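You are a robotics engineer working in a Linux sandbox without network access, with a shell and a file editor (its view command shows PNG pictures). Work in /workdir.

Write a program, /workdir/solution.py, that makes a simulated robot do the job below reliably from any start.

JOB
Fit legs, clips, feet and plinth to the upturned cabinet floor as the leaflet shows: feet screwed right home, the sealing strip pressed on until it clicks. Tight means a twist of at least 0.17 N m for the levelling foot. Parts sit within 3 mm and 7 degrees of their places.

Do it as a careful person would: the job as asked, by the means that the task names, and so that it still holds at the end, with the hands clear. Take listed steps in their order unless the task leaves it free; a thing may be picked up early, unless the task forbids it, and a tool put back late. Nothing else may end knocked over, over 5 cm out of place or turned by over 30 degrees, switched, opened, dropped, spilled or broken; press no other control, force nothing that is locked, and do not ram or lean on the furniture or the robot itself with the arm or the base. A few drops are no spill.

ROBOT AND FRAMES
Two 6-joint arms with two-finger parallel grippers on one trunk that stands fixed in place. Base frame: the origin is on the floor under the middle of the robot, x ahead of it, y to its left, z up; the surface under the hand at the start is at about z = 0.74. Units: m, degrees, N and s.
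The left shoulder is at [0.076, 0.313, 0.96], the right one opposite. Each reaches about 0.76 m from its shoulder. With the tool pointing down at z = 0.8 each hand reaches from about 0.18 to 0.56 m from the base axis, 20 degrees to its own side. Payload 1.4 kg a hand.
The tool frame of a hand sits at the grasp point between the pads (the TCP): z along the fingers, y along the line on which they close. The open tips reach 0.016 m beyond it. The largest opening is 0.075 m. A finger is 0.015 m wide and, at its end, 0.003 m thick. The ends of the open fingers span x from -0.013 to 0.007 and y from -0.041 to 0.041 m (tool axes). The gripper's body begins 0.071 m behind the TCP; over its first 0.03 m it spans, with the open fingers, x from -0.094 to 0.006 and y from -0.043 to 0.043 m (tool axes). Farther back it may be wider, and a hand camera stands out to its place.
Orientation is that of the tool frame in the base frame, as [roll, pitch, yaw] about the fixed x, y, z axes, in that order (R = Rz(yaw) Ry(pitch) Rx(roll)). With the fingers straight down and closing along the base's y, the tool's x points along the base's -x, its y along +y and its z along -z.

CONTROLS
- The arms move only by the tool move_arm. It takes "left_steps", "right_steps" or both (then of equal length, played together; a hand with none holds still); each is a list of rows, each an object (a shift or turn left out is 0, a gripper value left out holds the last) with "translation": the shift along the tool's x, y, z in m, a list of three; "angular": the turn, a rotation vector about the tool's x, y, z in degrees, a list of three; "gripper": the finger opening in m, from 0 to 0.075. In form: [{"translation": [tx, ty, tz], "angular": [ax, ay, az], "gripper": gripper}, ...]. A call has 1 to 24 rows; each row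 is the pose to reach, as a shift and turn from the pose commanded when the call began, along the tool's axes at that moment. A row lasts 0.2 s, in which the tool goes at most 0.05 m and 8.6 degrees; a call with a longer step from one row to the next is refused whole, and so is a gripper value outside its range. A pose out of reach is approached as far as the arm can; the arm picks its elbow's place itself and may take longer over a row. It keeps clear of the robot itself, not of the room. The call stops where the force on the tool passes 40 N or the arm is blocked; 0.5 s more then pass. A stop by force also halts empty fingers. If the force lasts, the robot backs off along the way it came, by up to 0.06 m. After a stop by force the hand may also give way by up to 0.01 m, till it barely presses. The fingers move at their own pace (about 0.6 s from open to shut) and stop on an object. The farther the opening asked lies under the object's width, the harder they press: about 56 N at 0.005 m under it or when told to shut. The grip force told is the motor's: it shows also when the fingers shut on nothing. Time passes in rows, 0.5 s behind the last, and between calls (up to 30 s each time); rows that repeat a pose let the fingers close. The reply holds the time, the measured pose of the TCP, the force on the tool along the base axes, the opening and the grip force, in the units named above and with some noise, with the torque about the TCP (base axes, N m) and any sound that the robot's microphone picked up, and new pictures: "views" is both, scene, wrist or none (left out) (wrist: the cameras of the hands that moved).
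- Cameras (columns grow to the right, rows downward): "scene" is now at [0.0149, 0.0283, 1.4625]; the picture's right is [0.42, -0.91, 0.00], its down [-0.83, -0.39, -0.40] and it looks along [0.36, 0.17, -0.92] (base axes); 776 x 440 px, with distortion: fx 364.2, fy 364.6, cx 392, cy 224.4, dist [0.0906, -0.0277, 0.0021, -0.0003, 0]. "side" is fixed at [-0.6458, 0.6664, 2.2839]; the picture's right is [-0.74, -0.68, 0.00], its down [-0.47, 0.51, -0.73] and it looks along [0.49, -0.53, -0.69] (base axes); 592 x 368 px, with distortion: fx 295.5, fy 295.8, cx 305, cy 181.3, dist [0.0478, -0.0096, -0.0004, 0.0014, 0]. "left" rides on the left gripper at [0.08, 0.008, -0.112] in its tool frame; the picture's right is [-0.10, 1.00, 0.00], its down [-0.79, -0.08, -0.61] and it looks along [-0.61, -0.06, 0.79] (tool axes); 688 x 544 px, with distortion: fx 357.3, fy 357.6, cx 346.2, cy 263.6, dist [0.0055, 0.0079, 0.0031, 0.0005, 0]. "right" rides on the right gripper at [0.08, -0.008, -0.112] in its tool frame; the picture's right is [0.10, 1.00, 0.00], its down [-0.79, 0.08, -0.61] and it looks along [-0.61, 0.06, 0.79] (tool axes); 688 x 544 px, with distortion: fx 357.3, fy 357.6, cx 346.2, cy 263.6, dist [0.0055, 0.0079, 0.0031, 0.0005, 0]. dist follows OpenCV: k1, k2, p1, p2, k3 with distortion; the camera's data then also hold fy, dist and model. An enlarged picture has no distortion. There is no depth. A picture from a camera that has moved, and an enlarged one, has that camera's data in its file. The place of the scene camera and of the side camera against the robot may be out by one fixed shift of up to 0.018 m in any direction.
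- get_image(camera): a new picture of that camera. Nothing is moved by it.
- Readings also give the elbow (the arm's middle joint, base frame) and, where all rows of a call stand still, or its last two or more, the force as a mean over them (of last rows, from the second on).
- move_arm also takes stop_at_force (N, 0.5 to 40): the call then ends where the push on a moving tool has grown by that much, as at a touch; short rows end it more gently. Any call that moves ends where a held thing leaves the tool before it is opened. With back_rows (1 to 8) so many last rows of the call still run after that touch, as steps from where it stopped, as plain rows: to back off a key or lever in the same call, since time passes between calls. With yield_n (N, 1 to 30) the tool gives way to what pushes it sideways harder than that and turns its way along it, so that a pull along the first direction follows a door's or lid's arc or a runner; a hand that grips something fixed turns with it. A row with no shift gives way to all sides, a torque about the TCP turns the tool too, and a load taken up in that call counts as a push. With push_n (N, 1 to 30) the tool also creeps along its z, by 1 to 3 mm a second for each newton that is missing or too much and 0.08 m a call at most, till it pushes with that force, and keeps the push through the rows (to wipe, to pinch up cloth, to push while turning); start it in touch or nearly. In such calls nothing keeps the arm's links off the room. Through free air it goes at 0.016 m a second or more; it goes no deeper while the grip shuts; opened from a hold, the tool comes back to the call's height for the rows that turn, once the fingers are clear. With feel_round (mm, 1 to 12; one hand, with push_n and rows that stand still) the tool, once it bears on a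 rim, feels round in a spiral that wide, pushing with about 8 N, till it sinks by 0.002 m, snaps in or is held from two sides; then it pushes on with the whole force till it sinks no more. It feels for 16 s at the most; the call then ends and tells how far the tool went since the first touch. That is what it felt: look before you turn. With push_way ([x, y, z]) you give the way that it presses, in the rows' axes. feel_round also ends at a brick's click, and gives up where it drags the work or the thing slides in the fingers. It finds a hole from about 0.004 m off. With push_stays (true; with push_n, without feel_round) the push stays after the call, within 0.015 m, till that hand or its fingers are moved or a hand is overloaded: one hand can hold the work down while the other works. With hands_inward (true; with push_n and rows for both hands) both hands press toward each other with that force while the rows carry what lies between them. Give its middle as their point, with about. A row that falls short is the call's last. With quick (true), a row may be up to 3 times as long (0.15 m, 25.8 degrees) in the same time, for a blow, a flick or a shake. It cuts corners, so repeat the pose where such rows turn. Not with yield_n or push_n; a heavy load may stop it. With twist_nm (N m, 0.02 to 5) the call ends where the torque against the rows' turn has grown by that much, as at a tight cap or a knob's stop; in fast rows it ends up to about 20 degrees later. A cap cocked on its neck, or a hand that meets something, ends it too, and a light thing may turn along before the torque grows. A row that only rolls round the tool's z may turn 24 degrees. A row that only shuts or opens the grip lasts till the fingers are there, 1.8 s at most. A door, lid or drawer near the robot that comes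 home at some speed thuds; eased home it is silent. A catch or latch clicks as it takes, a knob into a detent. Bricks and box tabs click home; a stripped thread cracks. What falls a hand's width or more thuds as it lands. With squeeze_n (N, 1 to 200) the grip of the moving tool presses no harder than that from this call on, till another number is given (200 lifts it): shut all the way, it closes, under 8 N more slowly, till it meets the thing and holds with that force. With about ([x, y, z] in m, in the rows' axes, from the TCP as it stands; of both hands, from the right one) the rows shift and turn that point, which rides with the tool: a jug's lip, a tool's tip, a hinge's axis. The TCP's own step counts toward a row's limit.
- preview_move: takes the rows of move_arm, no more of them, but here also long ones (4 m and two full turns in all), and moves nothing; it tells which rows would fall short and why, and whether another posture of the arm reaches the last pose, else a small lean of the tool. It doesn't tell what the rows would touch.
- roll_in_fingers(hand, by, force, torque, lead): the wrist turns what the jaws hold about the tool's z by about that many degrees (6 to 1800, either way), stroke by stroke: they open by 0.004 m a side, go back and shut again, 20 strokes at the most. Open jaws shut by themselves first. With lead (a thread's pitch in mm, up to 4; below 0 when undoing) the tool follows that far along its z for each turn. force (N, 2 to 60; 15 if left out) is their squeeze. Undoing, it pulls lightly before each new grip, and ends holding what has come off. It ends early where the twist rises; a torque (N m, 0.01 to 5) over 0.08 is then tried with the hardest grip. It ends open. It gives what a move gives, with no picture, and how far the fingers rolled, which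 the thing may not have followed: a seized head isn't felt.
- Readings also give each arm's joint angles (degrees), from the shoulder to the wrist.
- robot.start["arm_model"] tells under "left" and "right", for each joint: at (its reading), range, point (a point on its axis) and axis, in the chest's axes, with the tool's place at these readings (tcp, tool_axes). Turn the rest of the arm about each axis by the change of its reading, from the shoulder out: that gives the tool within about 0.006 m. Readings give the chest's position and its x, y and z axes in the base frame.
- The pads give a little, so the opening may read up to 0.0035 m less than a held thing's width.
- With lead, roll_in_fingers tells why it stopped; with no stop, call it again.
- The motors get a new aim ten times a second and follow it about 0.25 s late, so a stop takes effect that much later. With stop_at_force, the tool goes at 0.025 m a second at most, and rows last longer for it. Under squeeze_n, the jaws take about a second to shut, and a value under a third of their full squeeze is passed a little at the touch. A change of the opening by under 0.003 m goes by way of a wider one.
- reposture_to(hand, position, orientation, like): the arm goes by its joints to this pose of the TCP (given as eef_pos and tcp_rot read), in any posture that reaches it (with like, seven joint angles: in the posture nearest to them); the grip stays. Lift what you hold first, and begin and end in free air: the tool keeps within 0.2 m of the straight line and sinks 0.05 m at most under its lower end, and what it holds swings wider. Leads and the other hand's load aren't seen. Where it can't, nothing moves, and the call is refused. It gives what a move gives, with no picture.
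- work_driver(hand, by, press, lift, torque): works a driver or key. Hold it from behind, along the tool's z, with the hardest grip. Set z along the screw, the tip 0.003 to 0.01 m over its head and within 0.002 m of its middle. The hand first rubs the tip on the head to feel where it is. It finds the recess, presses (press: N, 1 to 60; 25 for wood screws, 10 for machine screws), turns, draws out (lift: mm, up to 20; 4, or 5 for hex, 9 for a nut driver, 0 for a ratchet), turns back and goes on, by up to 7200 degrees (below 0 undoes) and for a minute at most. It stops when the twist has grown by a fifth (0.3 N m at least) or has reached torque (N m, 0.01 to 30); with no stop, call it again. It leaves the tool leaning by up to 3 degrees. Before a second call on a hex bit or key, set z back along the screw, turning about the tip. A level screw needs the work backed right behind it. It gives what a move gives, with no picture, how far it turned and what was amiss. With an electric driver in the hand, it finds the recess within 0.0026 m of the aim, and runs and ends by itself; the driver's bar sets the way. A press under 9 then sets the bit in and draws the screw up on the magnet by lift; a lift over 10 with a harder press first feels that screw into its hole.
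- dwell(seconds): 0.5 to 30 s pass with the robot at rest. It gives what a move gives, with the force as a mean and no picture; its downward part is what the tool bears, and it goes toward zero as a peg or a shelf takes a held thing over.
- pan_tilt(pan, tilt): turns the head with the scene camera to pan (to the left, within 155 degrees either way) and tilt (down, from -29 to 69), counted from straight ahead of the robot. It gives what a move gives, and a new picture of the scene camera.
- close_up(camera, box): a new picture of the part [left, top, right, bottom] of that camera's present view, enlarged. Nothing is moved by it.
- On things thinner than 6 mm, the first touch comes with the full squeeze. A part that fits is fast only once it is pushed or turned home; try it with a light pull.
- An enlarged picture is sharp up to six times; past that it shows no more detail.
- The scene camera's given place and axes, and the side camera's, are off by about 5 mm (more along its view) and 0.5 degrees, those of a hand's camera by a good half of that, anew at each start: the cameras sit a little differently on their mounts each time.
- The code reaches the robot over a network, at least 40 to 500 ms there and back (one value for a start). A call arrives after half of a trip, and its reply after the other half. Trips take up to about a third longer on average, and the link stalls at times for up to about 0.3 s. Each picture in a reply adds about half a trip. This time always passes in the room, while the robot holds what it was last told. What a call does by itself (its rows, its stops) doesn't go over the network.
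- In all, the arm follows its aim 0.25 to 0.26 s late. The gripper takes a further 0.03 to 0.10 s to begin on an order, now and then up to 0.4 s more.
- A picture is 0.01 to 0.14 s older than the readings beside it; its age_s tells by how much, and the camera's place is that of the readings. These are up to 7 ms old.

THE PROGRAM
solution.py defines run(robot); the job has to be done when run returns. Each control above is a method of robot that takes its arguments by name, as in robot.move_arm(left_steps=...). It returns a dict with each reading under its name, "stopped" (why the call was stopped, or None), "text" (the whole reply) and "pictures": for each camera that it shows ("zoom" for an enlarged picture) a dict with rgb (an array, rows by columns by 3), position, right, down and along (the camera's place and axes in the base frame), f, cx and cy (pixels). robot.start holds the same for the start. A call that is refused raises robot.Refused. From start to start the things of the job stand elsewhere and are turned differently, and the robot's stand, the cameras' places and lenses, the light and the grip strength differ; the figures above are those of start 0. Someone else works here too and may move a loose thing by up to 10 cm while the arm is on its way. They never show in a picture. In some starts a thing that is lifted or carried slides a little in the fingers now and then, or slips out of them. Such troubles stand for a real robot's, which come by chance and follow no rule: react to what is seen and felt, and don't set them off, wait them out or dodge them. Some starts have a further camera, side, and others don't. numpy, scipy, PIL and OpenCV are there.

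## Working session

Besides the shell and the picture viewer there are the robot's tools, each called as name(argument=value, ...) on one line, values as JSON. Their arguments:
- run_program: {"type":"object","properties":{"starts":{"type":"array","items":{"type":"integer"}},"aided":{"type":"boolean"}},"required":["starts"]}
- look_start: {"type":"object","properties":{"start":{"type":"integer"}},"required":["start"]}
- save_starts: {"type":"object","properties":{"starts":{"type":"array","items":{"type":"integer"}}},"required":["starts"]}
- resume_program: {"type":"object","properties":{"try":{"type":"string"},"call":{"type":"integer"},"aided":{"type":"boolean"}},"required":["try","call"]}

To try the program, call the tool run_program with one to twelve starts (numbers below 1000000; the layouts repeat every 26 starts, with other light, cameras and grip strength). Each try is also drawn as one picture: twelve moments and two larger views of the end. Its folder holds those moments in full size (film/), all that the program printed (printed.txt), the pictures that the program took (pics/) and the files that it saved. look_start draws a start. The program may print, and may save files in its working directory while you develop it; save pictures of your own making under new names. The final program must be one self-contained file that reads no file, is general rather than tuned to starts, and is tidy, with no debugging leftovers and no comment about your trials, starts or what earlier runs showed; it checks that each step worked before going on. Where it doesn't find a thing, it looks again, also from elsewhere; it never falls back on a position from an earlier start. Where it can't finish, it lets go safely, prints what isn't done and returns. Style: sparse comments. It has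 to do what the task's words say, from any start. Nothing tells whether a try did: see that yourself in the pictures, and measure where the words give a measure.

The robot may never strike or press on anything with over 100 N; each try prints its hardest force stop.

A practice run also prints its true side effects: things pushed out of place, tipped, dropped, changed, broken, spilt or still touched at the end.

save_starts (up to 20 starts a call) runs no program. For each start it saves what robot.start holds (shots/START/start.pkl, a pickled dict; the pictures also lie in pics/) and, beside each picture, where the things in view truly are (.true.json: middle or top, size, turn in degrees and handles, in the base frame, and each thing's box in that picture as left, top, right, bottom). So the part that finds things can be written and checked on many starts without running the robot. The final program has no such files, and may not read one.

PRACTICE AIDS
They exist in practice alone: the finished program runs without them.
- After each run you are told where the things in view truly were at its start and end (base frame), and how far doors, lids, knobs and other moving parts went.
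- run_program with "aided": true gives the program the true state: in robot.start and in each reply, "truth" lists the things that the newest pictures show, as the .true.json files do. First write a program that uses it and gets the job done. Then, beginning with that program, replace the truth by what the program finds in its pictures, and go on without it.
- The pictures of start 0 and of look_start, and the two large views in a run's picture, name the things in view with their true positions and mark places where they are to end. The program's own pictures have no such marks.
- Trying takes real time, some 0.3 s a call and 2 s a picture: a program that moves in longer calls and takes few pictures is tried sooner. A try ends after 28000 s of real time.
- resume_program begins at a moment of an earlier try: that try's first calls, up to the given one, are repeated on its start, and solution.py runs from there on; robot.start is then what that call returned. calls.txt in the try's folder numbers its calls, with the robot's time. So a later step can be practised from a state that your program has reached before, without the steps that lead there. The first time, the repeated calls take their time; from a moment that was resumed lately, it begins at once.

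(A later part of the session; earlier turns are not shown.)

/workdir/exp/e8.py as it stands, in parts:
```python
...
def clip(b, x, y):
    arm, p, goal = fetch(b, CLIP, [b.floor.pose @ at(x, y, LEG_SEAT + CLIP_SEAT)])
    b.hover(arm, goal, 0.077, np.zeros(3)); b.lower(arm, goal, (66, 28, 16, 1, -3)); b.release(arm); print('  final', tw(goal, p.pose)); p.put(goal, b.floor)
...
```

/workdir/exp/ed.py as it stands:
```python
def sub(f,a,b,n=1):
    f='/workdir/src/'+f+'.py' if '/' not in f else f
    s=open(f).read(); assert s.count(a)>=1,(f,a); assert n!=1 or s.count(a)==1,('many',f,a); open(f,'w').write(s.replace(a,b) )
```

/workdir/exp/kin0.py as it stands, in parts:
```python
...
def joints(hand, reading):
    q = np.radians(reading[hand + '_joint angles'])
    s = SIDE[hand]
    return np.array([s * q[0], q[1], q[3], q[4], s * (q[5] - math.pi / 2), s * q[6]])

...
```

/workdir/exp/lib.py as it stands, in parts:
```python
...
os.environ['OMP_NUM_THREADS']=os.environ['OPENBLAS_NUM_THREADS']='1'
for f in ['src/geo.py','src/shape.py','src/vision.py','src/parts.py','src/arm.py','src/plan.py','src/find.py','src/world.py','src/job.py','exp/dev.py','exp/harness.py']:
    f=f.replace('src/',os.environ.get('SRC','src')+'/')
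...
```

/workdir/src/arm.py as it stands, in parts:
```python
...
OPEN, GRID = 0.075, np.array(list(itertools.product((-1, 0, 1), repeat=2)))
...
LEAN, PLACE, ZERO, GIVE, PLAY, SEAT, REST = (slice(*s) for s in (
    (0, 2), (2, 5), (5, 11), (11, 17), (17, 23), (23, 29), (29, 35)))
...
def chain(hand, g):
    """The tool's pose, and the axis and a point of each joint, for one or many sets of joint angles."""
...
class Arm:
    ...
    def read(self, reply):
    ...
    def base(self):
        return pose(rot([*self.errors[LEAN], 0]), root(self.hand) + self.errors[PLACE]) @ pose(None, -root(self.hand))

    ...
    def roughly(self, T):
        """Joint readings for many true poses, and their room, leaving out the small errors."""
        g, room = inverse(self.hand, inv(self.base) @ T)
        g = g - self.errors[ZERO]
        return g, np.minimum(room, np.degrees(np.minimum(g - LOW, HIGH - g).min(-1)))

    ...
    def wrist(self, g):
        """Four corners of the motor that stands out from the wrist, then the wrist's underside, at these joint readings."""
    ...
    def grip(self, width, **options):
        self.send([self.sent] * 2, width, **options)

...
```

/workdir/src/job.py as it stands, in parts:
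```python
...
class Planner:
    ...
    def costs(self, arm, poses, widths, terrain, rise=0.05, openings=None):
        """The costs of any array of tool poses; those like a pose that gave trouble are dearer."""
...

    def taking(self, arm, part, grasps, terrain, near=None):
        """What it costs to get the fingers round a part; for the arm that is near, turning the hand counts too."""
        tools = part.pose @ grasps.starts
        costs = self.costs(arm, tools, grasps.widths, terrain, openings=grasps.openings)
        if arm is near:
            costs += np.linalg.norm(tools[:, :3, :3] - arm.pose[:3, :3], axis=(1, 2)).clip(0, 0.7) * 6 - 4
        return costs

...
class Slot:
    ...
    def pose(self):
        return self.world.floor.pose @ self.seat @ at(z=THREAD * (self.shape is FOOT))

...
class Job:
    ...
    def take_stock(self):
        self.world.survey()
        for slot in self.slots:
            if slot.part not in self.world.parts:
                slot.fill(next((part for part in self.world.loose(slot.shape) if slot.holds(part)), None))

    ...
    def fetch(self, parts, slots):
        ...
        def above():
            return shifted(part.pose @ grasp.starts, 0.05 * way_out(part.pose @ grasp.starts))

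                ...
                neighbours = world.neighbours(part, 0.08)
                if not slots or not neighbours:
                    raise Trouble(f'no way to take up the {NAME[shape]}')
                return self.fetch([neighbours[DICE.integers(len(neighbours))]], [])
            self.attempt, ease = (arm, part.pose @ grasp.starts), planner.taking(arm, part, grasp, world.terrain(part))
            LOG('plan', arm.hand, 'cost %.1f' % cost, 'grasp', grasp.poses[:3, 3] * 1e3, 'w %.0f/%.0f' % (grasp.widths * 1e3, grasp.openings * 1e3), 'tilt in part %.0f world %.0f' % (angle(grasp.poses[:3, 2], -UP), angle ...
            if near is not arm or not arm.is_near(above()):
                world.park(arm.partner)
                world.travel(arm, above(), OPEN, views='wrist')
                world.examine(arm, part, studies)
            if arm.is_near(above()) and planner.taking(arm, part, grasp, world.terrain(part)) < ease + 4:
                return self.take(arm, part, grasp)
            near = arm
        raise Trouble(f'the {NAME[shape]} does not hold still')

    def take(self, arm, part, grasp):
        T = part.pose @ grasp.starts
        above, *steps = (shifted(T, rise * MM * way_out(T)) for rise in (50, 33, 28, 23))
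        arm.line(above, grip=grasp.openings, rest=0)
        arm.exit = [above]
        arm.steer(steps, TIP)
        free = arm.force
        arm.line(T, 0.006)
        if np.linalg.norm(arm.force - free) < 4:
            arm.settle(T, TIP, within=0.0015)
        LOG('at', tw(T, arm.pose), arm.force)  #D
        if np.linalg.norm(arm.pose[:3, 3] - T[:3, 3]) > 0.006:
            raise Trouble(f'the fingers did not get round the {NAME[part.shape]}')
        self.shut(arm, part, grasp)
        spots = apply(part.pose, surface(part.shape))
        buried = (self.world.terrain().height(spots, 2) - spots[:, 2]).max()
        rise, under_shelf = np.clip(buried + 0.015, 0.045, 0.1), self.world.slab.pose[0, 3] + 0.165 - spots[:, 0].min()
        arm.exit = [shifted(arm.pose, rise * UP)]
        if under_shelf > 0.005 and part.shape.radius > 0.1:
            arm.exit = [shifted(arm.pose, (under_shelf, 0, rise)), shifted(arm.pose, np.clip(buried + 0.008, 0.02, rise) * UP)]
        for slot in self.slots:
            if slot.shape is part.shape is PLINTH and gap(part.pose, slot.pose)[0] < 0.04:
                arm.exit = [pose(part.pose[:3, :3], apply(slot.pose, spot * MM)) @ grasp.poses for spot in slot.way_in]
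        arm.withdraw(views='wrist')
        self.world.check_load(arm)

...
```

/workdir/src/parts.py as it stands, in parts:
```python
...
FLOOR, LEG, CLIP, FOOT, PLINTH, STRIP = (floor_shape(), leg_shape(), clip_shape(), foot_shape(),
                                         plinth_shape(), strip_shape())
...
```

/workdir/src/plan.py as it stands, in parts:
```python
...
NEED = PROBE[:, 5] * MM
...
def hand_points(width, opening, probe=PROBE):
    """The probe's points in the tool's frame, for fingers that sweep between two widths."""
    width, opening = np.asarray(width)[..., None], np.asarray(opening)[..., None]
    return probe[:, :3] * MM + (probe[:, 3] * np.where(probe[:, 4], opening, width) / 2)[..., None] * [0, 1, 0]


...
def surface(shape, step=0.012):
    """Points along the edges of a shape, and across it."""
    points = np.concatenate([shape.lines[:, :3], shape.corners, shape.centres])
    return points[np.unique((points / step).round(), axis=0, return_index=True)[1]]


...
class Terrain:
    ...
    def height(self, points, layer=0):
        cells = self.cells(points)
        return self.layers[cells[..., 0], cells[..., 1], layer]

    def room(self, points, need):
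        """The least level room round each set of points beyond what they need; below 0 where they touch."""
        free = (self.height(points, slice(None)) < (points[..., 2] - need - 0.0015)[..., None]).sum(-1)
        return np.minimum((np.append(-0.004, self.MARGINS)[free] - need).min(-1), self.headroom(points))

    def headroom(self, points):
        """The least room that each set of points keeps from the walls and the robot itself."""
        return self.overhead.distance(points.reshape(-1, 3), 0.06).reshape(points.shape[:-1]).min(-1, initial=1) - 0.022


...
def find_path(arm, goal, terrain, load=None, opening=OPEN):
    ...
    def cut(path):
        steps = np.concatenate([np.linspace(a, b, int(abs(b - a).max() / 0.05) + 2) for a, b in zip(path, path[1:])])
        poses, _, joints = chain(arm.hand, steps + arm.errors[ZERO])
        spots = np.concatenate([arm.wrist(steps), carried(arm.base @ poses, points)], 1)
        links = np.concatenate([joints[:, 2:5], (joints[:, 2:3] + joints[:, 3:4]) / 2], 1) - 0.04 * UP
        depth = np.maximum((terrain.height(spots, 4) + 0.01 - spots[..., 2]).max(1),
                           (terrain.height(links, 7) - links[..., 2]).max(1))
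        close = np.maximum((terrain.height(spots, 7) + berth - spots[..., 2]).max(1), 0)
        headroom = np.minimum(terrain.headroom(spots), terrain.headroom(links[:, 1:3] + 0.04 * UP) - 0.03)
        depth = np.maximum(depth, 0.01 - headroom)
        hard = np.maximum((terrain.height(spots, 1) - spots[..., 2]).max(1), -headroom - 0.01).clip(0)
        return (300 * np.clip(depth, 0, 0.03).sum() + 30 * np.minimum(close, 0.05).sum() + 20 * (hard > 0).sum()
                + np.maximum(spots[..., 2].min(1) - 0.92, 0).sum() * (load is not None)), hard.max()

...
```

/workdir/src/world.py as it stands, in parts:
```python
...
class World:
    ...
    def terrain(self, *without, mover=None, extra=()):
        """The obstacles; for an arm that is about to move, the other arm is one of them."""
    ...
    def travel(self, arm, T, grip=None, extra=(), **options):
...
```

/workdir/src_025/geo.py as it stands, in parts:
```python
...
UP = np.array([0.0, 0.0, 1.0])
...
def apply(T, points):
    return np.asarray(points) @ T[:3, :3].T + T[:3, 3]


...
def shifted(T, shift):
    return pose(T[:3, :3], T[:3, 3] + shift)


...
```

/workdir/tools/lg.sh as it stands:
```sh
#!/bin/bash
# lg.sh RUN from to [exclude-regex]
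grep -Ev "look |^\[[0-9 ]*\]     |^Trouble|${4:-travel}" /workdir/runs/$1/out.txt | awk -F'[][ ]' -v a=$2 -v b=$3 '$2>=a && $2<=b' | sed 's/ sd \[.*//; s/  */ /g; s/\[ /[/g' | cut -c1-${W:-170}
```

```bash
cd /workdir && cat > exp/e.py <<'E'
exec(open('/workdir/exp/ed.py').read())
sub('plan','''        depth = np.maximum(depth, 0.01 - headroom)
''','''        depth = np.max([depth, 0.01 - headroom, 0.092 - np.linalg.norm(joints[:, 4, :2] - joints[:, 0, :2], axis=1)], 0)
''')
s=open('src/job.py').read()
i=s.index("        spots = apply(part.pose, surface(part.shape))\n        buried"); j=s.index("        for slot in self.slots:\n            if slot.shape is part.shape is PLINTH")
s=s[:i]+"        arm.exit = [shifted(arm.pose, lift) for lift in self.planner.lifts(part, self.world.terrain())]\n"+s[j:]
open('src/job.py','w').write(s)
sub('job','''    def taking(self, arm, part, grasps, terrain, near=None):''','''    def lifts(self, part, terrain):
        """The shifts that get a part free, the last one first; a long one has to come out from under the robot's shelf."""
        spots = apply(part.pose, surface(part.shape))
        buried, under = (terrain.height(spots, 2) - spots[:, 2]).max(), self.world.slab.pose[0, 3] + 0.17 - spots[:, 0].min()
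        rise = np.clip(buried + 0.015, 0.045, 0.1)
        if under < 0.008 or part.shape.radius < 0.1:
            return [rise * UP]
        return [np.array([under, 0, rise]), np.clip(buried + 0.008, 0.02, rise) * UP]

    def taking(self, arm, part, grasps, terrain, near=None):''')
sub('job','''        costs = self.costs(arm, tools, grasps.widths, terrain, openings=grasps.openings)
''','''        costs = self.costs(arm, tools, grasps.widths, terrain, openings=grasps.openings)
        costs += np.where(arm.roughly(pose(None, self.lifts(part, terrain)[0]) @ part.pose @ grasps.poses)[1] > 1, 0, np.inf)
''')
E
python3 exp/e.py; cat > exp/hook1.py <<'E'
_fp=find_path
def find_path(arm,goal,terrain,load=None,opening=OPEN):
    p,d=_fp(arm,goal,terrain,load,opening)
    if d>0.012:
        for name,g in (('start',arm.goal),('goal',goal)):
            T=arm.base@chain(arm.hand,g+arm.errors[ZERO])[0]; sp=np.concatenate([arm.wrist(g),apply(T,hand_points(opening,opening))]); k=(terrain.height(sp,1)-sp[:,2]).argmax()
            print('   ',name,np.degrees(g).round(),T[:3,3],'worst',k,sp[k],terrain.height(sp,1)[k],'head',terrain.headroom(sp))
    return p,d
E
(HOOK=exp/hook1.py timeout 280 python3 exp/dry.py 020_start17 q | cut -c1-170 | head -20) & (SKIP=1 timeout 250 python3 exp/dry.py 025_start24 | cut -c1-150 | tail -14); wait
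```

```text
[61 89]   press 0 32 [-0.82 -1.22  1.05 -1.01  4.95  5.9 ] F [0 0 0] ['']
[63 91] travel left [0.22 0.37 0.91] 3 cut 0.0
[69 101]   press -90 10 [-0.13 -0.65  1.11 -1.43 -2.36  2.25] F [0 0 0] ['']
[70 102]   press -90 18 [ 0.47 -1.08  1.08 -2.62 -4.19  4.01] F [0 0 0] ['']
[71 104]   press -90 26 [ 1.06 -1.52  1.04 -3.81 -6.03  5.75] F [0 0 0] ['']
[72 105]   press -90 32 [ 1.51 -1.84  1.02 -4.7  -7.42  7.03] F [0 0 0] ['']
[74 107] travel left [0.23 0.19 0.91] 3 cut 0.0
[80 116]   press 90 10 [ 0.54 -0.37 -0.93 -0.77 -0.08  2.2 ] F [0 0 0] ['']
[81 118]   press 90 18 [ 0.5  -0.48 -0.92 -1.41 -0.17  3.97] F [0 0 0] ['']
[82 119]   press 90 26 [ 0.47 -0.59 -0.92 -2.04 -0.26  5.73] F [0 0 0] ['']
[83 121]   press 90 32 [ 0.45 -0.67 -0.91 -2.5  -0.32  7.05] F [0 0 0] ['']
[85 123] travel left [0.12 0.58 1.  ] 1 cut 0.0
All parts are fitted.
025_start24 calls 86 sim 126 cpu 13
[68 95] FETCH leg [0.44 0.41 0.77] left cost 19.4
    start [ 29.  21. 116.  14.  24.  33.] [0.45 0.45 0.84] worst 35 [0.44 0.41 0.82] 0.7829611 head 0.038
    goal [ -9.  25. 129.  12. -36. 104.] [0.43 0.38 0.83] worst 25 [0.47 0.37 0.82] 0.8554061 head 0.038
[73 110] travel left [0.43 0.38 0.83] 4 cut 33.0
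Trouble: no clear way for the left arm
[73 110] TROUBLE no clear way for the left arm <- advance:276 fetch:309 travel:75
[76 115] FETCH leg [0.44 0.41 0.77] left cost 25.2
[87 134] DELIVER leg left [('insert', inf), ('hand_over', 19.5), ('set_down', 14.5)]
[144 224] FETCH clip [0.21 0.03 0.76] left cost 16.6
[193 295] SCREW left 234 tilt 0
[285 463] SCREW left 222 tilt 0
[373 618] SCREW left 228 tilt 0
[462 777] SCREW left 234 tilt 0
All parts are fitted.
020_start17 calls 607 sim 1022 cpu 48
```

```bash
cd /workdir && grep -n "world.travel(arm, above(), OPEN" src/job.py && python3 - <<'E'
exec(open('/workdir/exp/ed.py').read())
sub('job','''                world.travel(arm, above(), OPEN, views='wrist')
''','''                roomy = world.terrain().room(apply(above(), hand_points(OPEN, OPEN)), NEED) >= 0
                arm.grip(OPEN if roomy else grasp.openings)
                world.travel(arm, above(), views='wrist')
''')
E
./build.sh exp/dev.py exp/harness.py; ls only.txt resume.txt 2>&1; rm -rf src_026; cp -r src src_026; timeout 200 python3 exp/dry.py 025_start8 q | cut -c1-150 | tail; df -h /workdir | tail -1; du -sh runs
```

```text
309:                world.travel(arm, above(), OPEN, views='wrist')
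2802 solution.py
ls: cannot access 'only.txt': No such file or directory
ls: cannot access 'resume.txt': No such file or directory
[95 152] DELIVER leg right [('insert', inf), ('hand_over', inf), ('set_down', 13.7)]
[154 248] FETCH clip [ 0.39 -0.16  0.76] right cost 17.8
[207 326] SCREW left 228 tilt 0
[296 482] SCREW left 216 tilt 10
[385 635] SCREW left 222 tilt 0
[476 798] SCREW left 138 tilt 40
[581 978] FETCH sealing strip [ 0.41 -0.28  0.76] right cost 18.3
[593 998] DELIVER sealing strip right [('insert', 14.9)]
All parts are fitted.
025_start8 calls 640 sim 1068 cpu 29
/dev/vda        252G  8.6G   73G  11% /
7.0G	runs
```

run_program(starts=[3,4,15,18,22,24,25,10,12,13,16,17], aided=true)

```text
start 3: the program ran to its end; ended at 2137 s after 868 calls; force stops 0; side effects: none; picture: runs/026_start3/film.png
truly, at the start (base frame, m): cabinet floor middle [0.411, 0.178, 0.759], turned -93.0 degrees; cabinet leg middle [0.559, 0.343, 0.763], turned -149.0 degrees; plinth clip middle [0.245, 0.419, 0.762], turned -94.0 degrees; cabinet leg middle [0.559, 0.022, 0.756], turned -20.0 degrees; plinth clip middle [0.335, -0.045, 0.762], turned 90.0 degrees; cabinet leg middle [0.439, 0.39, 0.799], turned 86.0 degrees; cabinet leg middle [0.358, -0.155, 0.799], turned 143.0 degrees; plinth middle [0.358, 0.664, 0.797], turned -154.0 degrees; levelling foot middle [0.525, 0.499, 0.767], turned 168.0 degrees; levelling foot middle [0.471, -0.147, 0.767], turned -96.0 degrees; levelling foot middle [0.383, 0.532, 0.767], turned 64.0 degrees; levelling foot middle [0.576, -0.179, 0.755], turned -83.0 degrees; sealing strip middle [0.381, -0.276, 0.759], turned 157.0 degrees; parts board middle [0.385, -0.156, 0.755], turned -87.0 degrees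; parts board middle [0.367, 0.487, 0.756], turned -88.0 degrees
truly, at the end (base frame, m): cabinet floor middle [0.411, 0.178, 0.759], turned -93.0 degrees; cabinet leg middle [0.485, 0.069, 0.808], turned 175.0 degrees; plinth clip middle [0.332, 0.287, 0.792], turned -93.0 degrees; cabinet leg middle [0.497, 0.279, 0.808], turned -93.0 degrees; plinth clip middle [0.319, 0.078, 0.792], turned -93.0 degrees; cabinet leg middle [0.337, 0.287, 0.808], turned 86.0 degrees; cabinet leg middle [0.325, 0.077, 0.808], turned 177.0 degrees; plinth middle [0.294, 0.185, 0.808], turned 86.0 degrees; levelling foot middle [0.497, 0.279, 0.856], turned 140.0 degrees; levelling foot middle [0.325, 0.077, 0.856], turned -75.0 degrees; levelling foot middle [0.337, 0.287, 0.856], turned 5.0 degrees; levelling foot middle [0.485, 0.069, 0.856], turned -43.0 degrees; sealing strip middle [0.288, 0.183, 0.856], turned -94.0 degrees; parts board middle [0.367, 0.487, 0.756], turned -88.0 degrees
[634 1557] TROUBLE the left arm stopped: stopped in row 10 (left hand): the held thing lef
[646 1578] TROUBLE the plinth is not where it was 
[666 1630] TROUBLE the fingers did not shut on the plinth as they should 
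[677 1651] TROUBLE the plinth is not where it was 
[696 1700] TROUBLE the fingers did not shut on the plinth as they should 
All parts are fitted.
[868 2134] END cpu 285 mem 405

start 4: the program ran to its end; ended at 1597 s after 801 calls; force stops 0; side effects: none; picture: runs/026_start4/film.png
truly, at the start (base frame, m): cabinet floor middle [0.418, 0.154, 0.759], turned -90.0 degrees; cabinet leg middle [0.394, 0.311, 0.771], turned 144.0 degrees; plinth clip middle [0.207, 0.447, 0.759], turned -57.0 degrees; cabinet leg middle [0.486, -0.107, 0.801], turned -96.0 degrees; plinth clip middle [0.258, -0.065, 0.762], turned -19.0 degrees; cabinet leg middle [0.49, 0.451, 0.768], turned -159.0 degrees; cabinet leg middle [0.343, -0.115, 0.799], turned -90.0 degrees; plinth middle [0.346, 0.643, 0.8], turned -89.0 degrees; levelling foot middle [0.579, 0.434, 0.755], turned -145.0 degrees; levelling foot middle [0.461, -0.181, 0.767], turned 95.0 degrees; levelling foot middle [0.33, 0.389, 0.767], turned -115.0 degrees; levelling foot middle [0.327, -0.184, 0.767], turned -48.0 degrees; sealing strip middle [0.318, -0.267, 0.759], turned -12.0 degrees; parts board middle [0.363, -0.18, 0.755], turned -96.0 degrees; parts board middle [0.381, 0.48, 0.756], turned -91.0 degrees
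truly, at the end (base frame, m): cabinet floor middle [0.418, 0.154, 0.759], turned -90.0 degrees; cabinet leg middle [0.497, 0.26, 0.808], turned -92.0 degrees; plinth clip middle [0.332, 0.258, 0.792], turned -87.0 degrees; cabinet leg middle [0.338, 0.049, 0.808], turned -89.0 degrees; plinth clip middle [0.333, 0.048, 0.792], turned -88.0 degrees; cabinet leg middle [0.498, 0.05, 0.808], turned -89.0 degrees; cabinet leg middle [0.337, 0.259, 0.808], turned -89.0 degrees; plinth middle [0.302, 0.151, 0.808], turned -90.0 degrees; levelling foot middle [0.497, 0.26, 0.856], turned -177.0 degrees; levelling foot middle [0.338, 0.049, 0.856], turned 104.0 degrees; levelling foot middle [0.337, 0.259, 0.856], turned -138.0 degrees; levelling foot middle [0.498, 0.05, 0.856], turned -102.0 degrees; sealing strip middle [0.295, 0.155, 0.856], turned 90.0 degrees; parts board middle [0.381, 0.48, 0.756], turned -91.0 degrees
[186 387] TROUBLE the leg does not go in 
All parts are fitted.
[801 1596] END cpu 160 mem 371

start 15: the program ran to its end; ended at 1864 s after 973 calls; force stops 0; side effects: none; picture: runs/026_start15/film.png
truly, at the start (base frame, m): cabinet floor middle [0.439, 0.095, 0.759], turned -174.0 degrees; cabinet leg middle [0.585, 0.31, 0.799], turned -136.0 degrees; plinth clip middle [0.313, 0.388, 0.762], turned -46.0 degrees; cabinet leg middle [0.668, -0.128, 0.756], turned 89.0 degrees; plinth clip middle [0.369, -0.205, 0.762], turned -87.0 degrees; cabinet leg middle [0.461, 0.249, 0.767], turned 76.0 degrees; cabinet leg middle [0.395, -0.14, 0.799], turned -108.0 degrees; plinth middle [0.412, 0.615, 0.754], turned 5.0 degrees; levelling foot middle [0.607, 0.47, 0.762], turned 100.0 degrees; levelling foot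 middle [0.619, -0.192, 0.762], turned 136.0 degrees; levelling foot middle [0.485, 0.316, 0.767], turned 0.0 degrees; levelling foot middle [0.509, -0.202, 0.767], turned -35.0 degrees; sealing strip middle [0.414, -0.389, 0.747], turned -5.0 degrees; parts board middle [0.422, -0.211, 0.755], turned -91.0 degrees; parts board middle [0.425, 0.42, 0.756], turned -90.0 degrees
truly, at the end (base frame, m): cabinet floor middle [0.44, 0.095, 0.759], turned -175.0 degrees; cabinet leg middle [0.537, 0.184, 0.808], turned -175.0 degrees; plinth clip middle [0.327, 0.17, 0.792], turned -175.0 degrees; cabinet leg middle [0.552, 0.025, 0.808], turned 95.0 degrees; plinth clip middle [0.536, 0.189, 0.792], turned -175.0 degrees; cabinet leg middle [0.328, 0.165, 0.808], turned 95.0 degrees; cabinet leg middle [0.343, 0.005, 0.808], turned -85.0 degrees; plinth middle [0.428, 0.209, 0.808], turned -175.0 degrees; levelling foot middle [0.537, 0.184, 0.856], turned 51.0 degrees; levelling foot middle [0.552, 0.025, 0.856], turned 177.0 degrees; levelling foot middle [0.328, 0.165, 0.856], turned -11.0 degrees; levelling foot middle [0.343, 0.005, 0.856], turned -18.0 degrees; sealing strip middle [0.434, 0.215, 0.856], turned 5.0 degrees; parts board middle [0.425, 0.42, 0.756], turned -90.0 degrees
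[102 230] TROUBLE the leg is not where it was 
[111 249] TROUBLE the leg is not where it was 
[121 272] TROUBLE the leg is not where it was 
[130 290] TROUBLE the leg is not where it was 
[808 1583] TROUBLE the plinth went down beside its place 
[830 1614] TROUBLE the plinth went down beside its place 
All parts are fitted.
[973 1864] END cpu 262 mem 412

start 18: the program ran to its end; ended at 1613 s after 789 calls; force stops 0; side effects: none; picture: runs/026_start18/film.png
truly, at the start (base frame, m): cabinet floor middle [0.502, 0.232, 0.759], turned -92.0 degrees; cabinet leg middle [0.595, 0.49, 0.801], turned -84.0 degrees; plinth clip middle [0.307, 0.436, 0.758], turned 102.0 degrees; cabinet leg middle [0.517, -0.06, 0.768], turned -96.0 degrees; plinth clip middle [0.395, -0.035, 0.762], turned -58.0 degrees; cabinet leg middle [0.439, 0.469, 0.799], turned -100.0 degrees; cabinet leg middle [0.458, -0.126, 0.768], turned 62.0 degrees; plinth middle [0.383, 0.697, 0.801], turned -85.0 degrees; levelling foot middle [0.619, 0.564, 0.767], turned 145.0 degrees; levelling foot middle [0.498, -0.163, 0.767], turned -120.0 degrees; levelling foot middle [0.493, 0.563, 0.767], turned -84.0 degrees; levelling foot middle [0.667, -0.058, 0.755], turned 76.0 degrees; sealing strip middle [0.532, -0.272, 0.747], turned -172.0 degrees; parts board middle [0.473, 0.564, 0.756], turned -84.0 degrees; parts board middle [0.472, -0.107, 0.755], turned -87.0 degrees
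truly, at the end (base frame, m): cabinet floor middle [0.502, 0.232, 0.759], turned -92.0 degrees; cabinet leg middle [0.586, 0.334, 0.808], turned -94.0 degrees; plinth clip middle [0.419, 0.341, 0.792], turned -93.0 degrees; cabinet leg middle [0.578, 0.124, 0.808], turned -93.0 degrees; plinth clip middle [0.412, 0.131, 0.792], turned -92.0 degrees; cabinet leg middle [0.425, 0.34, 0.808], turned -93.0 degrees; cabinet leg middle [0.418, 0.13, 0.808], turned 178.0 degrees; plinth middle [0.384, 0.238, 0.808], turned -92.0 degrees; levelling foot middle [0.586, 0.334, 0.856], turned 175.0 degrees; levelling foot middle [0.418, 0.13, 0.856], turned -91.0 degrees; levelling foot middle [0.425, 0.34, 0.856], turned -137.0 degrees; levelling foot middle [0.578, 0.124, 0.856], turned 63.0 degrees; sealing strip middle [0.378, 0.238, 0.856], turned -92.0 degrees; parts board middle [0.473, 0.564, 0.756], turned -84.0 degrees
All parts are fitted.
[789 1612] END cpu 158 mem 392

start 22: the program ran to its end; ended at 1578 s after 842 calls; force stops 0; side effects: none; picture: runs/026_start22/film.png
truly, at the start (base frame, m): cabinet floor middle [0.475, 0.194, 0.759], turned 171.0 degrees; cabinet leg middle [0.617, 0.43, 0.799], turned 142.0 degrees; plinth clip middle [0.314, 0.403, 0.762], turned -1.0 degrees; cabinet leg middle [0.59, -0.065, 0.801], turned -90.0 degrees; plinth clip middle [0.38, -0.106, 0.762], turned 0.0 degrees; cabinet leg middle [0.455, 0.533, 0.799], turned -127.0 degrees; cabinet leg middle [0.495, -0.065, 0.801], turned -90.0 degrees; plinth middle [0.455, 0.588, 0.802], turned 179.0 degrees; levelling foot middle [0.522, 0.423, 0.767], turned 143.0 degrees; levelling foot middle [0.294, -0.015, 0.761], turned 49.0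 degrees; levelling foot middle [0.495, 0.655, 0.755], turned -134.0 degrees; levelling foot middle [0.676, -0.104, 0.755], turned 119.0 degrees; sealing strip middle [0.4, -0.25, 0.759], turned -149.0 degrees; parts board middle [0.475, -0.15, 0.755], turned -90.0 degrees; parts board middle [0.454, 0.506, 0.756], turned -91.0 degrees
truly, at the end (base frame, m): cabinet floor middle [0.475, 0.194, 0.759], turned 171.0 degrees; cabinet leg middle [0.591, 0.257, 0.808], turned 170.0 degrees; plinth clip middle [0.385, 0.294, 0.792], turned 170.0 degrees; cabinet leg middle [0.567, 0.099, 0.808], turned -99.0 degrees; plinth clip middle [0.593, 0.262, 0.792], turned 170.0 degrees; cabinet leg middle [0.384, 0.289, 0.808], turned 170.0 degrees; cabinet leg middle [0.359, 0.131, 0.808], turned 81.0 degrees; plinth middle [0.495, 0.307, 0.808], turned 171.0 degrees; levelling foot middle [0.384, 0.289, 0.856], turned 149.0 degrees; levelling foot middle [0.591, 0.257, 0.856], turned 160.0 degrees; levelling foot middle [0.567, 0.099, 0.856], turned -137.0 degrees; levelling foot middle [0.359, 0.131, 0.856], turned 155.0 degrees; sealing strip middle [0.496, 0.313, 0.856], turned 171.0 degrees; parts board middle [0.454, 0.506, 0.756], turned -91.0 degrees
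[159 334] TROUBLE the left arm stopped: stopped in row 23 (left hand): the held thing left
All parts are fitted.
[842 1577] END cpu 195 mem 380

start 24: the program ran to its end; ended at 1416 s after 693 calls; force stops 0; side effects: none; picture: runs/026_start24/film.png
truly, at the start (base frame, m): cabinet floor middle [0.345, 0.26, 0.759], turned -90.0 degrees; cabinet leg middle [0.398, 0.417, 0.772], turned 87.0 degrees; plinth clip middle [0.202, 0.581, 0.762], turned -17.0 degrees; cabinet leg middle [0.392, 0.067, 0.799], turned -60.0 degrees; plinth clip middle [0.185, 0.016, 0.762], turned 15.0 degrees; cabinet leg middle [0.25, 0.47, 0.768], turned -64.0 degrees; cabinet leg middle [0.285, 0.003, 0.799], turned 145.0 degrees; plinth middle [0.325, 0.652, 0.802], turned 180.0 degrees; levelling foot middle [0.52, 0.59, 0.755], turned 129.0 degrees; levelling foot middle [0.477, 0.016, 0.767], turned -165.0 degrees; levelling foot middle [0.325, 0.744, 0.755], turned -150.0 degrees; levelling foot middle [0.295, -0.213, 0.755], turned -70.0 degrees; sealing strip middle [0.261, -0.124, 0.759], turned -176.0 degrees; parts board middle [0.315, -0.054, 0.755], turned -90.0 degrees; parts board middle [0.325, 0.57, 0.756], turned -90.0 degrees
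truly, at the end (base frame, m): cabinet floor middle [0.345, 0.26, 0.759], turned -90.0 degrees; cabinet leg middle [0.264, 0.155, 0.808], turned 90.0 degrees; plinth clip middle [0.26, 0.364, 0.792], turned -88.0 degrees; cabinet leg middle [0.426, 0.365, 0.808], turned 0.0 degrees; plinth clip middle [0.258, 0.154, 0.792], turned -90.0 degrees; cabinet leg middle [0.425, 0.155, 0.808], turned -2.0 degrees; cabinet leg middle [0.265, 0.365, 0.808], turned -179.0 degrees; plinth middle [0.228, 0.258, 0.808], turned -91.0 degrees; levelling foot middle [0.265, 0.365, 0.856], turned 156.0 degrees; levelling foot middle [0.264, 0.155, 0.856], turned 135.0 degrees; levelling foot middle [0.426, 0.365, 0.856], turned -134.0 degrees; levelling foot middle [0.425, 0.155, 0.856], turned -36.0 degrees; sealing strip middle [0.222, 0.258, 0.856], turned 89.0 degrees; parts board middle [0.325, 0.57, 0.756], turned -90.0 degrees
[172 391] TROUBLE the left arm stopped: out of reach 
All parts are fitted.
[693 1415] END cpu 150 mem 328

start 25: the program ran to its end; ended at 1690 s after 830 calls; force stops 7, the hardest at 56 N; side effects: pl strip is still touched; picture: runs/026_start25/film.png
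truly, at the start (base frame, m): cabinet floor middle [0.509, 0.255, 0.759], turned -92.0 degrees; cabinet leg middle [0.66, 0.41, 0.765], turned -163.0 degrees; plinth clip middle [0.337, 0.495, 0.762], turned 16.0 degrees; cabinet leg middle [0.578, 0.038, 0.801], turned -91.0 degrees; plinth clip middle [0.267, 0.044, 0.75], turned 90.0 degrees; cabinet leg middle [0.4, 0.426, 0.759], turned -77.0 degrees; cabinet leg middle [0.391, 0.013, 0.799], turned -104.0 degrees; plinth middle [0.492, 0.774, 0.754], turned 1.0 degrees; levelling foot middle [0.626, 0.546, 0.767], turned -85.0 degrees; levelling foot middle [0.625, -0.097, 0.767], turned -42.0 degrees; levelling foot middle [0.362, 0.608, 0.767], turned -3.0 degrees; levelling foot middle [0.523, -0.207, 0.755], turned -32.0 degrees; sealing strip middle [0.415, -0.112, 0.759], turned 176.0 degrees; parts board middle [0.462, -0.046, 0.755], turned -91.0 degrees; parts board middle [0.485, 0.574, 0.756], turned -89.0 degrees
truly, at the end (base frame, m): cabinet floor middle [0.568, 0.301, 0.759], turned -88.0 degrees; cabinet leg middle [0.651, 0.198, 0.808], turned 2.0 degrees; plinth clip middle [0.48, 0.403, 0.792], turned -89.0 degrees; cabinet leg middle [0.495, 0.197, 0.813], turned -88.0 degrees; plinth clip middle [0.489, 0.196, 0.798], turned -88.0 degrees; cabinet leg middle [0.645, 0.408, 0.808], turned 2.0 degrees; cabinet leg middle [0.485, 0.403, 0.808], turned -89.0 degrees; plinth middle [0.487, 0.576, 0.809], turned 16.0 degrees; levelling foot middle [0.645, 0.408, 0.856], turned -110.0 degrees; levelling foot middle [0.651, 0.198, 0.856], turned -147.0 degrees; levelling foot middle [0.485, 0.403, 0.856], turned -27.0 degrees; levelling foot middle [0.5, 0.202, 0.86], turned -43.0 degrees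; sealing strip middle [0.492, 0.565, 0.856], turned -164.0 degrees; parts board middle [0.56, 0.647, 0.756], turned -79.0 degrees
[766 1592] TROUBLE the sealing strip went down beside its place 
[774 1610] TROUBLE the cabinet floor is not where it was 
[777 1619] TROUBLE the left arm stopped: stopped in row 24 (left hand): the force on the t
[783 1628] TROUBLE the left arm stopped: stopped in row 7 (left hand): the force on the to
[789 1637] TROUBLE the left arm stopped: stopped in row 4 (left hand): the force on the to
[795 1646] TROUBLE the left arm stopped: stopped in row 9 (left hand): the force on the to
Not done: sealing strip
[830 1690] END cpu 207 mem 349

start 10: the program ran to its end; ended at 1532 s after 706 calls; force stops 0; side effects: none; picture: runs/026_start10/film.png
truly, at the start (base frame, m): cabinet floor middle [0.461, 0.153, 0.759], turned -92.0 degrees; cabinet leg middle [0.617, 0.478, 0.787], turned 5.0 degrees; plinth clip middle [0.344, 0.477, 0.762], turned 134.0 degrees; cabinet leg middle [0.589, -0.054, 0.799], turned 5.0 degrees; plinth clip middle [0.284, -0.073, 0.762], turned 114.0 degrees; cabinet leg middle [0.48, 0.37, 0.8], turned -17.0 degrees; cabinet leg middle [0.471, -0.013, 0.761], turned 78.0 degrees; plinth middle [0.504, 0.578, 0.802], turned 77.0 degrees; levelling foot middle [0.577, 0.383, 0.767], turned 84.0 degrees; levelling foot middle [0.56, -0.171, 0.767], turned -117.0 degrees; levelling foot middle [0.246, 0.303, 0.755], turned -18.0 degrees; levelling foot middle [0.38, -0.171, 0.767], turned 80.0 degrees; sealing strip middle [0.462, -0.277, 0.759], turned -18.0 degrees; parts board middle [0.41, 0.469, 0.756], turned -87.0 degrees; parts board middle [0.425, -0.15, 0.755], turned -90.0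 degrees
truly, at the end (base frame, m): cabinet floor middle [0.461, 0.153, 0.759], turned -92.0 degrees; cabinet leg middle [0.544, 0.255, 0.808], turned -94.0 degrees; plinth clip middle [0.38, 0.261, 0.792], turned -92.0 degrees; cabinet leg middle [0.378, 0.05, 0.808], turned -2.0 degrees; plinth clip middle [0.372, 0.05, 0.792], turned -92.0 degrees; cabinet leg middle [0.385, 0.26, 0.808], turned -2.0 degrees; cabinet leg middle [0.538, 0.045, 0.808], turned -91.0 degrees; plinth middle [0.345, 0.156, 0.808], turned -92.0 degrees; levelling foot middle [0.385, 0.26, 0.856], turned 69.0 degrees; levelling foot middle [0.538, 0.045, 0.856], turned -72.0 degrees; levelling foot middle [0.544, 0.255, 0.856], turned 30.0 degrees; levelling foot middle [0.378, 0.05, 0.856], turned 84.0 degrees; sealing strip middle [0.339, 0.157, 0.856], turned 88.0 degrees; parts board middle [0.41, 0.469, 0.756], turned -87.0 degrees
All parts are fitted.
[706 1529] END cpu 132 mem 335

start 12: the program ran to its end; ended at 1522 s after 789 calls; force stops 0; side effects: none; picture: runs/026_start12/film.png
truly, at the start (base frame, m): cabinet floor middle [0.47, 0.104, 0.759], turned -90.0 degrees; cabinet leg middle [0.587, 0.304, 0.799], turned -36.0 degrees; plinth clip middle [0.319, 0.416, 0.762], turned 129.0 degrees; cabinet leg middle [0.444, -0.156, 0.8], turned -12.0 degrees; plinth clip middle [0.224, -0.217, 0.756], turned 146.0 degrees; cabinet leg middle [0.445, 0.335, 0.801], turned -90.0 degrees; cabinet leg middle [0.369, -0.109, 0.799], turned 66.0 degrees; plinth middle [0.425, 0.502, 0.802], turned 180.0 degrees; levelling foot middle [0.393, 0.565, 0.755], turned 14.0 degrees; levelling foot middle [0.455, -0.342, 0.755], turned 74.0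 degrees; levelling foot middle [0.464, 0.449, 0.767], turned -87.0 degrees; levelling foot middle [0.353, -0.235, 0.767], turned 170.0 degrees; sealing strip middle [0.414, -0.286, 0.759], turned 4.0 degrees; parts board middle [0.407, -0.201, 0.755], turned -86.0 degrees; parts board middle [0.425, 0.42, 0.756], turned -90.0 degrees
truly, at the end (base frame, m): cabinet floor middle [0.47, 0.104, 0.759], turned -90.0 degrees; cabinet leg middle [0.55, 0.208, 0.808], turned -92.0 degrees; plinth clip middle [0.385, 0.21, 0.792], turned -92.0 degrees; cabinet leg middle [0.389, 0.0, 0.808], turned 89.0 degrees; plinth clip middle [0.383, 0.0, 0.792], turned -92.0 degrees; cabinet leg middle [0.391, 0.209, 0.808], turned -91.0 degrees; cabinet leg middle [0.549, -0.002, 0.808], turned -90.0 degrees; plinth middle [0.353, 0.107, 0.808], turned -90.0 degrees; levelling foot middle [0.391, 0.209, 0.856], turned -4.0 degrees; levelling foot middle [0.389, 0.0, 0.856], turned -152.0 degrees; levelling foot middle [0.55, 0.208, 0.856], turned -127.0 degrees; levelling foot middle [0.549, -0.002, 0.856], turned 147.0 degrees; sealing strip middle [0.348, 0.104, 0.856], turned 90.0 degrees; parts board middle [0.425, 0.42, 0.756], turned -90.0 degrees
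All parts are fitted.
[789 1522] END cpu 140 mem 338

start 13: the program ran to its end; ended at 1482 s after 733 calls; force stops 0; side effects: none; picture: runs/026_start13/film.png
truly, at the start (base frame, m): cabinet floor middle [0.447, 0.171, 0.759], turned -92.0 degrees; cabinet leg middle [0.639, 0.419, 0.787], turned 168.0 degrees; plinth clip middle [0.361, 0.429, 0.762], turned 94.0 degrees; cabinet leg middle [0.612, -0.082, 0.787], turned 102.0 degrees; plinth clip middle [0.337, -0.121, 0.762], turned 162.0 degrees; cabinet leg middle [0.492, 0.449, 0.771], turned 92.0 degrees; cabinet leg middle [0.472, -0.067, 0.784], turned 78.0 degrees; plinth middle [0.518, 0.6, 0.802], turned 175.0 degrees; levelling foot middle [0.492, 0.491, 0.767], turned 172.0 degrees; levelling foot middle [0.314, -0.249, 0.767], turned -132.0 degrees; levelling foot middle [0.408, 0.497, 0.767], turned -17.0 degrees; levelling foot middle [0.364, -0.034, 0.767], turned -12.0 degrees; sealing strip middle [0.512, -0.252, 0.759], turned 19.0 degrees; parts board middle [0.425, -0.15, 0.755], turned -90.0 degrees; parts board middle [0.433, 0.493, 0.756], turned -92.0 degrees
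truly, at the end (base frame, m): cabinet floor middle [0.447, 0.171, 0.759], turned -92.0 degrees; cabinet leg middle [0.53, 0.274, 0.808], turned 177.0 degrees; plinth clip middle [0.364, 0.278, 0.792], turned -89.0 degrees; cabinet leg middle [0.364, 0.068, 0.808], turned 88.0 degrees; plinth clip middle [0.359, 0.068, 0.792], turned -90.0 degrees; cabinet leg middle [0.524, 0.064, 0.808], turned -92.0 degrees; cabinet leg middle [0.37, 0.278, 0.808], turned -1.0 degrees; plinth middle [0.33, 0.172, 0.808], turned -92.0 degrees; levelling foot middle [0.53, 0.274, 0.856], turned 150.0 degrees; levelling foot middle [0.364, 0.068, 0.856], turned -97.0 degrees; levelling foot middle [0.37, 0.278, 0.856], turned -26.0 degrees; levelling foot middle [0.524, 0.064, 0.856], turned -133.0 degrees; sealing strip middle [0.324, 0.172, 0.856], turned 89.0 degrees; parts board middle [0.433, 0.493, 0.756], turned -92.0 degrees
All parts are fitted.
[733 1480] END cpu 149 mem 361

start 16: the program ran to its end; ended at 384 s after 192 calls; force stops 0; side effects: none; picture: runs/026_start16/film.png
truly, at the start (base frame, m): cabinet floor middle [0.429, 0.215, 0.759], turned -91.0 degrees; cabinet leg middle [0.584, 0.516, 0.787], turned -107.0 degrees; plinth clip middle [0.305, 0.477, 0.762], turned 28.0 degrees; cabinet leg middle [0.58, -0.045, 0.787], turned 101.0 degrees; plinth clip middle [0.279, 0.007, 0.762], turned -116.0 degrees; cabinet leg middle [0.395, 0.435, 0.801], turned -90.0 degrees; cabinet leg middle [0.457, 0.057, 0.771], turned -29.0 degrees; plinth middle [0.381, 0.708, 0.79], turned 20.0 degrees; levelling foot middle [0.571, 0.585, 0.762], turned -95.0 degrees; levelling foot middle [0.296, -0.096, 0.767], turned -178.0 degrees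; levelling foot middle [0.235, 0.573, 0.767], turned 28.0 degrees; levelling foot middle [0.226, -0.172, 0.767], turned -62.0 degrees; sealing strip middle [0.438, -0.228, 0.758], turned 157.0 degrees; parts board middle [0.353, -0.093, 0.755], turned -93.0 degrees; parts board middle [0.375, 0.52, 0.756], turned -90.0 degrees
truly, at the end (base frame, m): cabinet floor middle [0.429, 0.215, 0.759], turned -91.0 degrees; cabinet leg middle [0.511, 0.319, 0.808], turned -91.0 degrees; plinth clip middle [0.305, 0.477, 0.762], turned 28.0 degrees; cabinet leg middle [0.348, 0.111, 0.808], turned -2.0 degrees; plinth clip middle [0.279, 0.007, 0.762], turned -116.0 degrees; cabinet leg middle [0.351, 0.321, 0.808], turned -91.0 degrees; cabinet leg middle [0.554, 0.173, 0.773], turned 132.0 degrees; plinth middle [0.381, 0.708, 0.79], turned 20.0 degrees; levelling foot middle [0.571, 0.585, 0.762], turned -95.0 degrees; levelling foot middle [0.296, -0.096, 0.767], turned -178.0 degrees; levelling foot middle [0.235, 0.573, 0.767], turned 28.0 degrees; levelling foot middle [0.226, -0.172, 0.767], turned -62.0 degrees; sealing strip middle [0.437, -0.228, 0.758], turned 157.0 degrees; parts board middle [0.375, 0.52, 0.756], turned -90.0 degrees
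[145 350] TROUBLE the leg slipped out of the hand 
[146 351] TROUBLE the left arm stopped: stopped in row 1 (left hand): the held thing left 
[157 362] TROUBLE no leg is to be seen 
[164 366] TROUBLE no leg is to be seen 
[171 370] TROUBLE no leg is to be seen 
[178 374] TROUBLE no leg is to be seen 
Not done: leg, clip, clip, foot, foot, foot, foot, plinth, sealing strip
[192 383] END cpu 78 mem 367

start 17: the program ran to its end; ended at 1356 s after 660 calls; force stops 0; side effects: none; picture: runs/026_start17/film.png
truly, at the start (base frame, m): cabinet floor middle [0.401, 0.252, 0.759], turned -89.0 degrees; cabinet leg middle [0.489, 0.533, 0.799], turned -179.0 degrees; plinth clip middle [0.301, 0.574, 0.762], turned -83.0 degrees; cabinet leg middle [0.458, 0.053, 0.799], turned -23.0 degrees; plinth clip middle [0.208, 0.028, 0.759], turned -84.0 degrees; cabinet leg middle [0.44, 0.413, 0.77], turned -15.0 degrees; cabinet leg middle [0.369, -0.01, 0.8], turned -178.0 degrees; plinth middle [0.375, 0.652, 0.802], turned 180.0 degrees; levelling foot middle [0.367, 0.748, 0.755], turned -49.0 degrees; levelling foot middle [0.58, -0.102, 0.755], turned -146.0 degrees; levelling foot middle [0.416, 0.55, 0.767], turned 80.0 degrees; levelling foot middle [0.572, -0.022, 0.755], turned -101.0 degrees; sealing strip middle [0.373, -0.164, 0.759], turned 154.0 degrees; parts board middle [0.38, -0.056, 0.755], turned -92.0 degrees; parts board middle [0.375, 0.57, 0.756], turned -90.0 degrees
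truly, at the end (base frame, m): cabinet floor middle [0.401, 0.252, 0.759], turned -89.0 degrees; cabinet leg middle [0.48, 0.358, 0.808], turned -179.0 degrees; plinth clip middle [0.313, 0.356, 0.792], turned -89.0 degrees; cabinet leg middle [0.319, 0.356, 0.808], turned 1.0 degrees; plinth clip middle [0.316, 0.146, 0.792], turned -89.0 degrees; cabinet leg middle [0.482, 0.148, 0.808], turned -1.0 degrees; cabinet leg middle [0.322, 0.146, 0.808], turned -179.0 degrees; plinth middle [0.283, 0.251, 0.808], turned -89.0 degrees; levelling foot middle [0.48, 0.358, 0.856], turned 51.0 degrees; levelling foot middle [0.322, 0.146, 0.856], turned -101.0 degrees; levelling foot middle [0.319, 0.356, 0.856], turned 1.0 degrees; levelling foot middle [0.482, 0.148, 0.856], turned -107.0 degrees; sealing strip middle [0.277, 0.25, 0.856], turned 91.0 degrees; parts board middle [0.375, 0.57, 0.756], turned -90.0 degrees
All parts are fitted.
[660 1355] END cpu 144 mem 365
```

```bash
cd /workdir && W=170 tools/lg.sh 026_start25 735 790 "entry" | head -50
```

```text
[737 1537] stage 19 [0. 0. 0.] [0.36 0.37 19.67] F [-1. 0.2 -2. ] M [0.03 0.04 0.01] 
[738 1538] stage 8 [0. 0. 0.] [0.83 0.57 8.22] F [-0.4 -0.4 -2.2] M [0.01 0.02 0.01] 
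[739 1540] stage -4 [0. 0. 0.] [0.3 -0.12 -0.81] F [0.8 0. 11.3] M [-0.29 0.01 -0.03] 
[743 1545] close up 0.97 157 [-0.05 -0.03 -0.05 0.52 -0.49 1.98]
[743 1545] refit plinth 0.97 150 score 88 [0.23 -0.07 -0.42 -0.65 -0.12 -0.35]
[743 1545] FITTED plinth truth: d [-2. 1. -0.] tilt 0/0
[743 1545] FETCH sealing strip [0.42 -0.11 0.76] left cost 12.9 truth: d [-1. 0. -0.] tilt 0/3
[743 1545] travel left [0.33 -0.07 0.9 ] 2 cut 0.0
[744 1550] examine sealing strip q 1.98 ev 0.99 moved [0.33 -1.38 -2.34] 1 deg truth: d [-1. 2. 2.] tilt 0/2
[744 1550] plan left cost 17.8 grasp [46.46 -0. 21.33] w 23/39 tilt in part 18 world 19 take 4.4
[745 1558] travel left [0.37 -0.1 0.82] 1 cut 0.0
[746 1560] examine sealing strip q 1.98 ev 1.00 moved [-0.31 1.24 2.14] 1 deg truth: d [-1. 0. -0.] tilt 0/2
[751 1568] at [0.37 -0.24 0.08 -0.21 0.1 0.04] [-0.3 1.4 -0.2]
[752 1569] shut 21.8 of 22.6 56.3 [-0.2 -0.8 3.7]
[754 1571] close up 0.78 74 [-0.03 0.01 -0.07 0.07 0.75 -0.54]
[754 1571] refit sealing strip 0.91 96 score 44 [-0.81 -0.73 0.01 -0.3 -0.5 -0.16]
[754 1571] DELIVER sealing strip left [('insert', 4.8)]
[754 1571] travel left [0.4 0.31 0.9 ] 2 cut 0.0
[757 1579] close up 0.97 175 [-0.06 -0.01 -0.04 0.37 -0.59 2.21]
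[757 1579] refit sealing strip 0.94 93 score 50 [-2.07 -0.9 -0.07 0.86 -0.96 1.5 ]
[761 1584] close up 0.96 171 [-0.06 0. -0.03 0.39 -0.63 2.18]
[761 1584] refit sealing strip 0.86 104 score 56 [0.35 -0.37 0.07 0.95 -0.05 -0.48]
[766 1592] stage -2 [0. 0. 0.] [-0.45 -4.36 0.85] F [-1.2 2.5 12.7] M [-0.4 0.19 -0.15] ['heard: snap']
[766 1592] TROUBLE the sealing strip went down beside its place <- advance:2269 deliver:2422 insert:2500 lower:2537
[771 1598] DELIVER sealing strip left [('insert', 5.9)]
[771 1598] travel left [0.39 0.22 0.9 ] 4 cut 0.0
[774 1610] TROUBLE the cabinet floor is not where it was <- advance:2269 deliver:2422 insert:2488 confirm:2425 check_load:1931 views_of:1900 look:1759 look:1762
[776 1613] DELIVER sealing strip left [('set_down', 22.5)]
[776 1613] travel left [0.43 0.54 0.82] 4 cut 0.0
[777 1619] TROUBLE the left arm stopped: stopped in row 24 (left hand): the force on the tool passed its limit at 47 N (the readings are from after the stop); the command
[782 1625] DELIVER sealing strip left [('set_down', 19.7)]
[782 1625] travel left [0.45 0.6 0.82] 1 cut 0.0
[783 1628] TROUBLE the left arm stopped: stopped in row 7 (left hand): the force on the tool passed its limit at 51 N (the readings are from after the stop); the commande
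[788 1634] DELIVER sealing strip left [('set_down', 22.3)]
[788 1634] travel left [0.44 0.59 0.82] 1 cut 0.0
[789 1637] TROUBLE the left arm stopped: stopped in row 4 (left hand): the force on the tool passed its limit at 56 N (the readings are from after the stop); the commande
```

```bash
cd /workdir && W=170 tools/lg.sh 026_start16 120 165 "entry|travel" | head -40
```

```text
[123 293] at [-0.11 -0.07 -0.01 -0.28 0.18 -0.02] [0.3 0. 0.8]
[124 294] shut 26.3 of 27.8 53.5 [1.6 1.2 3.2]
[125 296] refit leg 1.00 23 score 28 [-0.21 -0.28 -0.43 -0.67 -0.73 -0.1 ]
[125 296] DELIVER leg left [('insert', inf), ('hand_over', inf), ('set_down', 10.5)]
[127 306] refit leg 0.82 34 score 28 [-0.44 0.42 -0.38 -1.18 -0.83 -1.17]
[132 314] FETCH leg [0.25 0.27 0.79] left cost 3.9 truth: d [1. 1. 2.] tilt 0/0
[133 318] examine leg q 1.41 ev 0.59 moved [0.5 0.71 -0.36] 1 deg truth: d [0. -0. 2.] tilt 0/1
[134 323] examine leg q 1.30 ev 0.28 moved [0.12 -0.36 -0.04] 1 deg truth: d [0. 0. 2.] tilt 0/0
[135 328] examine leg q 1.25 ev 0.51 moved [-0.04 -0.06 0.87] 1 deg truth: d [0. 0. 1.] tilt 0/0
[135 328] plan left cost 3.9 grasp [0.25 0.07 66.97] w 28/40 tilt in part 15 world 15 take 1.3
[137 335] examine leg q 1.34 ev 0.57 moved [0.1 0.06 -1.07] 1 deg truth: d [-0. -0. 2.] tilt 0/1
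[142 342] at [-0.38 0.03 -0.09 0.2 -0.37 -0.2 ] [0.6 1. 0.7]
[143 344] shut 25.9 of 27.8 53.9 [0.9 0.1 0.3]
[144 346] refit leg 0.98 60 score 50 [-0.42 0.22 -0.33 -0.88 -0.43 -0.27]
[144 346] DELIVER leg left [('insert', 2.5)]
[146 351] TROUBLE the left arm stopped: stopped in row 1 (left hand): the held thing left the tool; the commanded pose is now the measured one <- recover:2629 grip:1012 s
[157 362] overview ['0.95 230', '1.00 90', '1.00 80'] [0.44 0.21 0.74] -91.04330159156726
[157 362] REPORT cpu 71 extent [0.17 -0.41 0.99 0.83] missing {}
[157 362] TROUBLE no leg is to be seen <- advance:2277
[164 366] overview ['0.96 230', '1.00 90', '1.00 80'] [0.44 0.21 0.74] -91.05486913189998
[164 366] REPORT cpu 72 extent [0.17 -0.41 0.99 0.83] missing {}
[164 366] TROUBLE no leg is to be seen <- advance:2277
```

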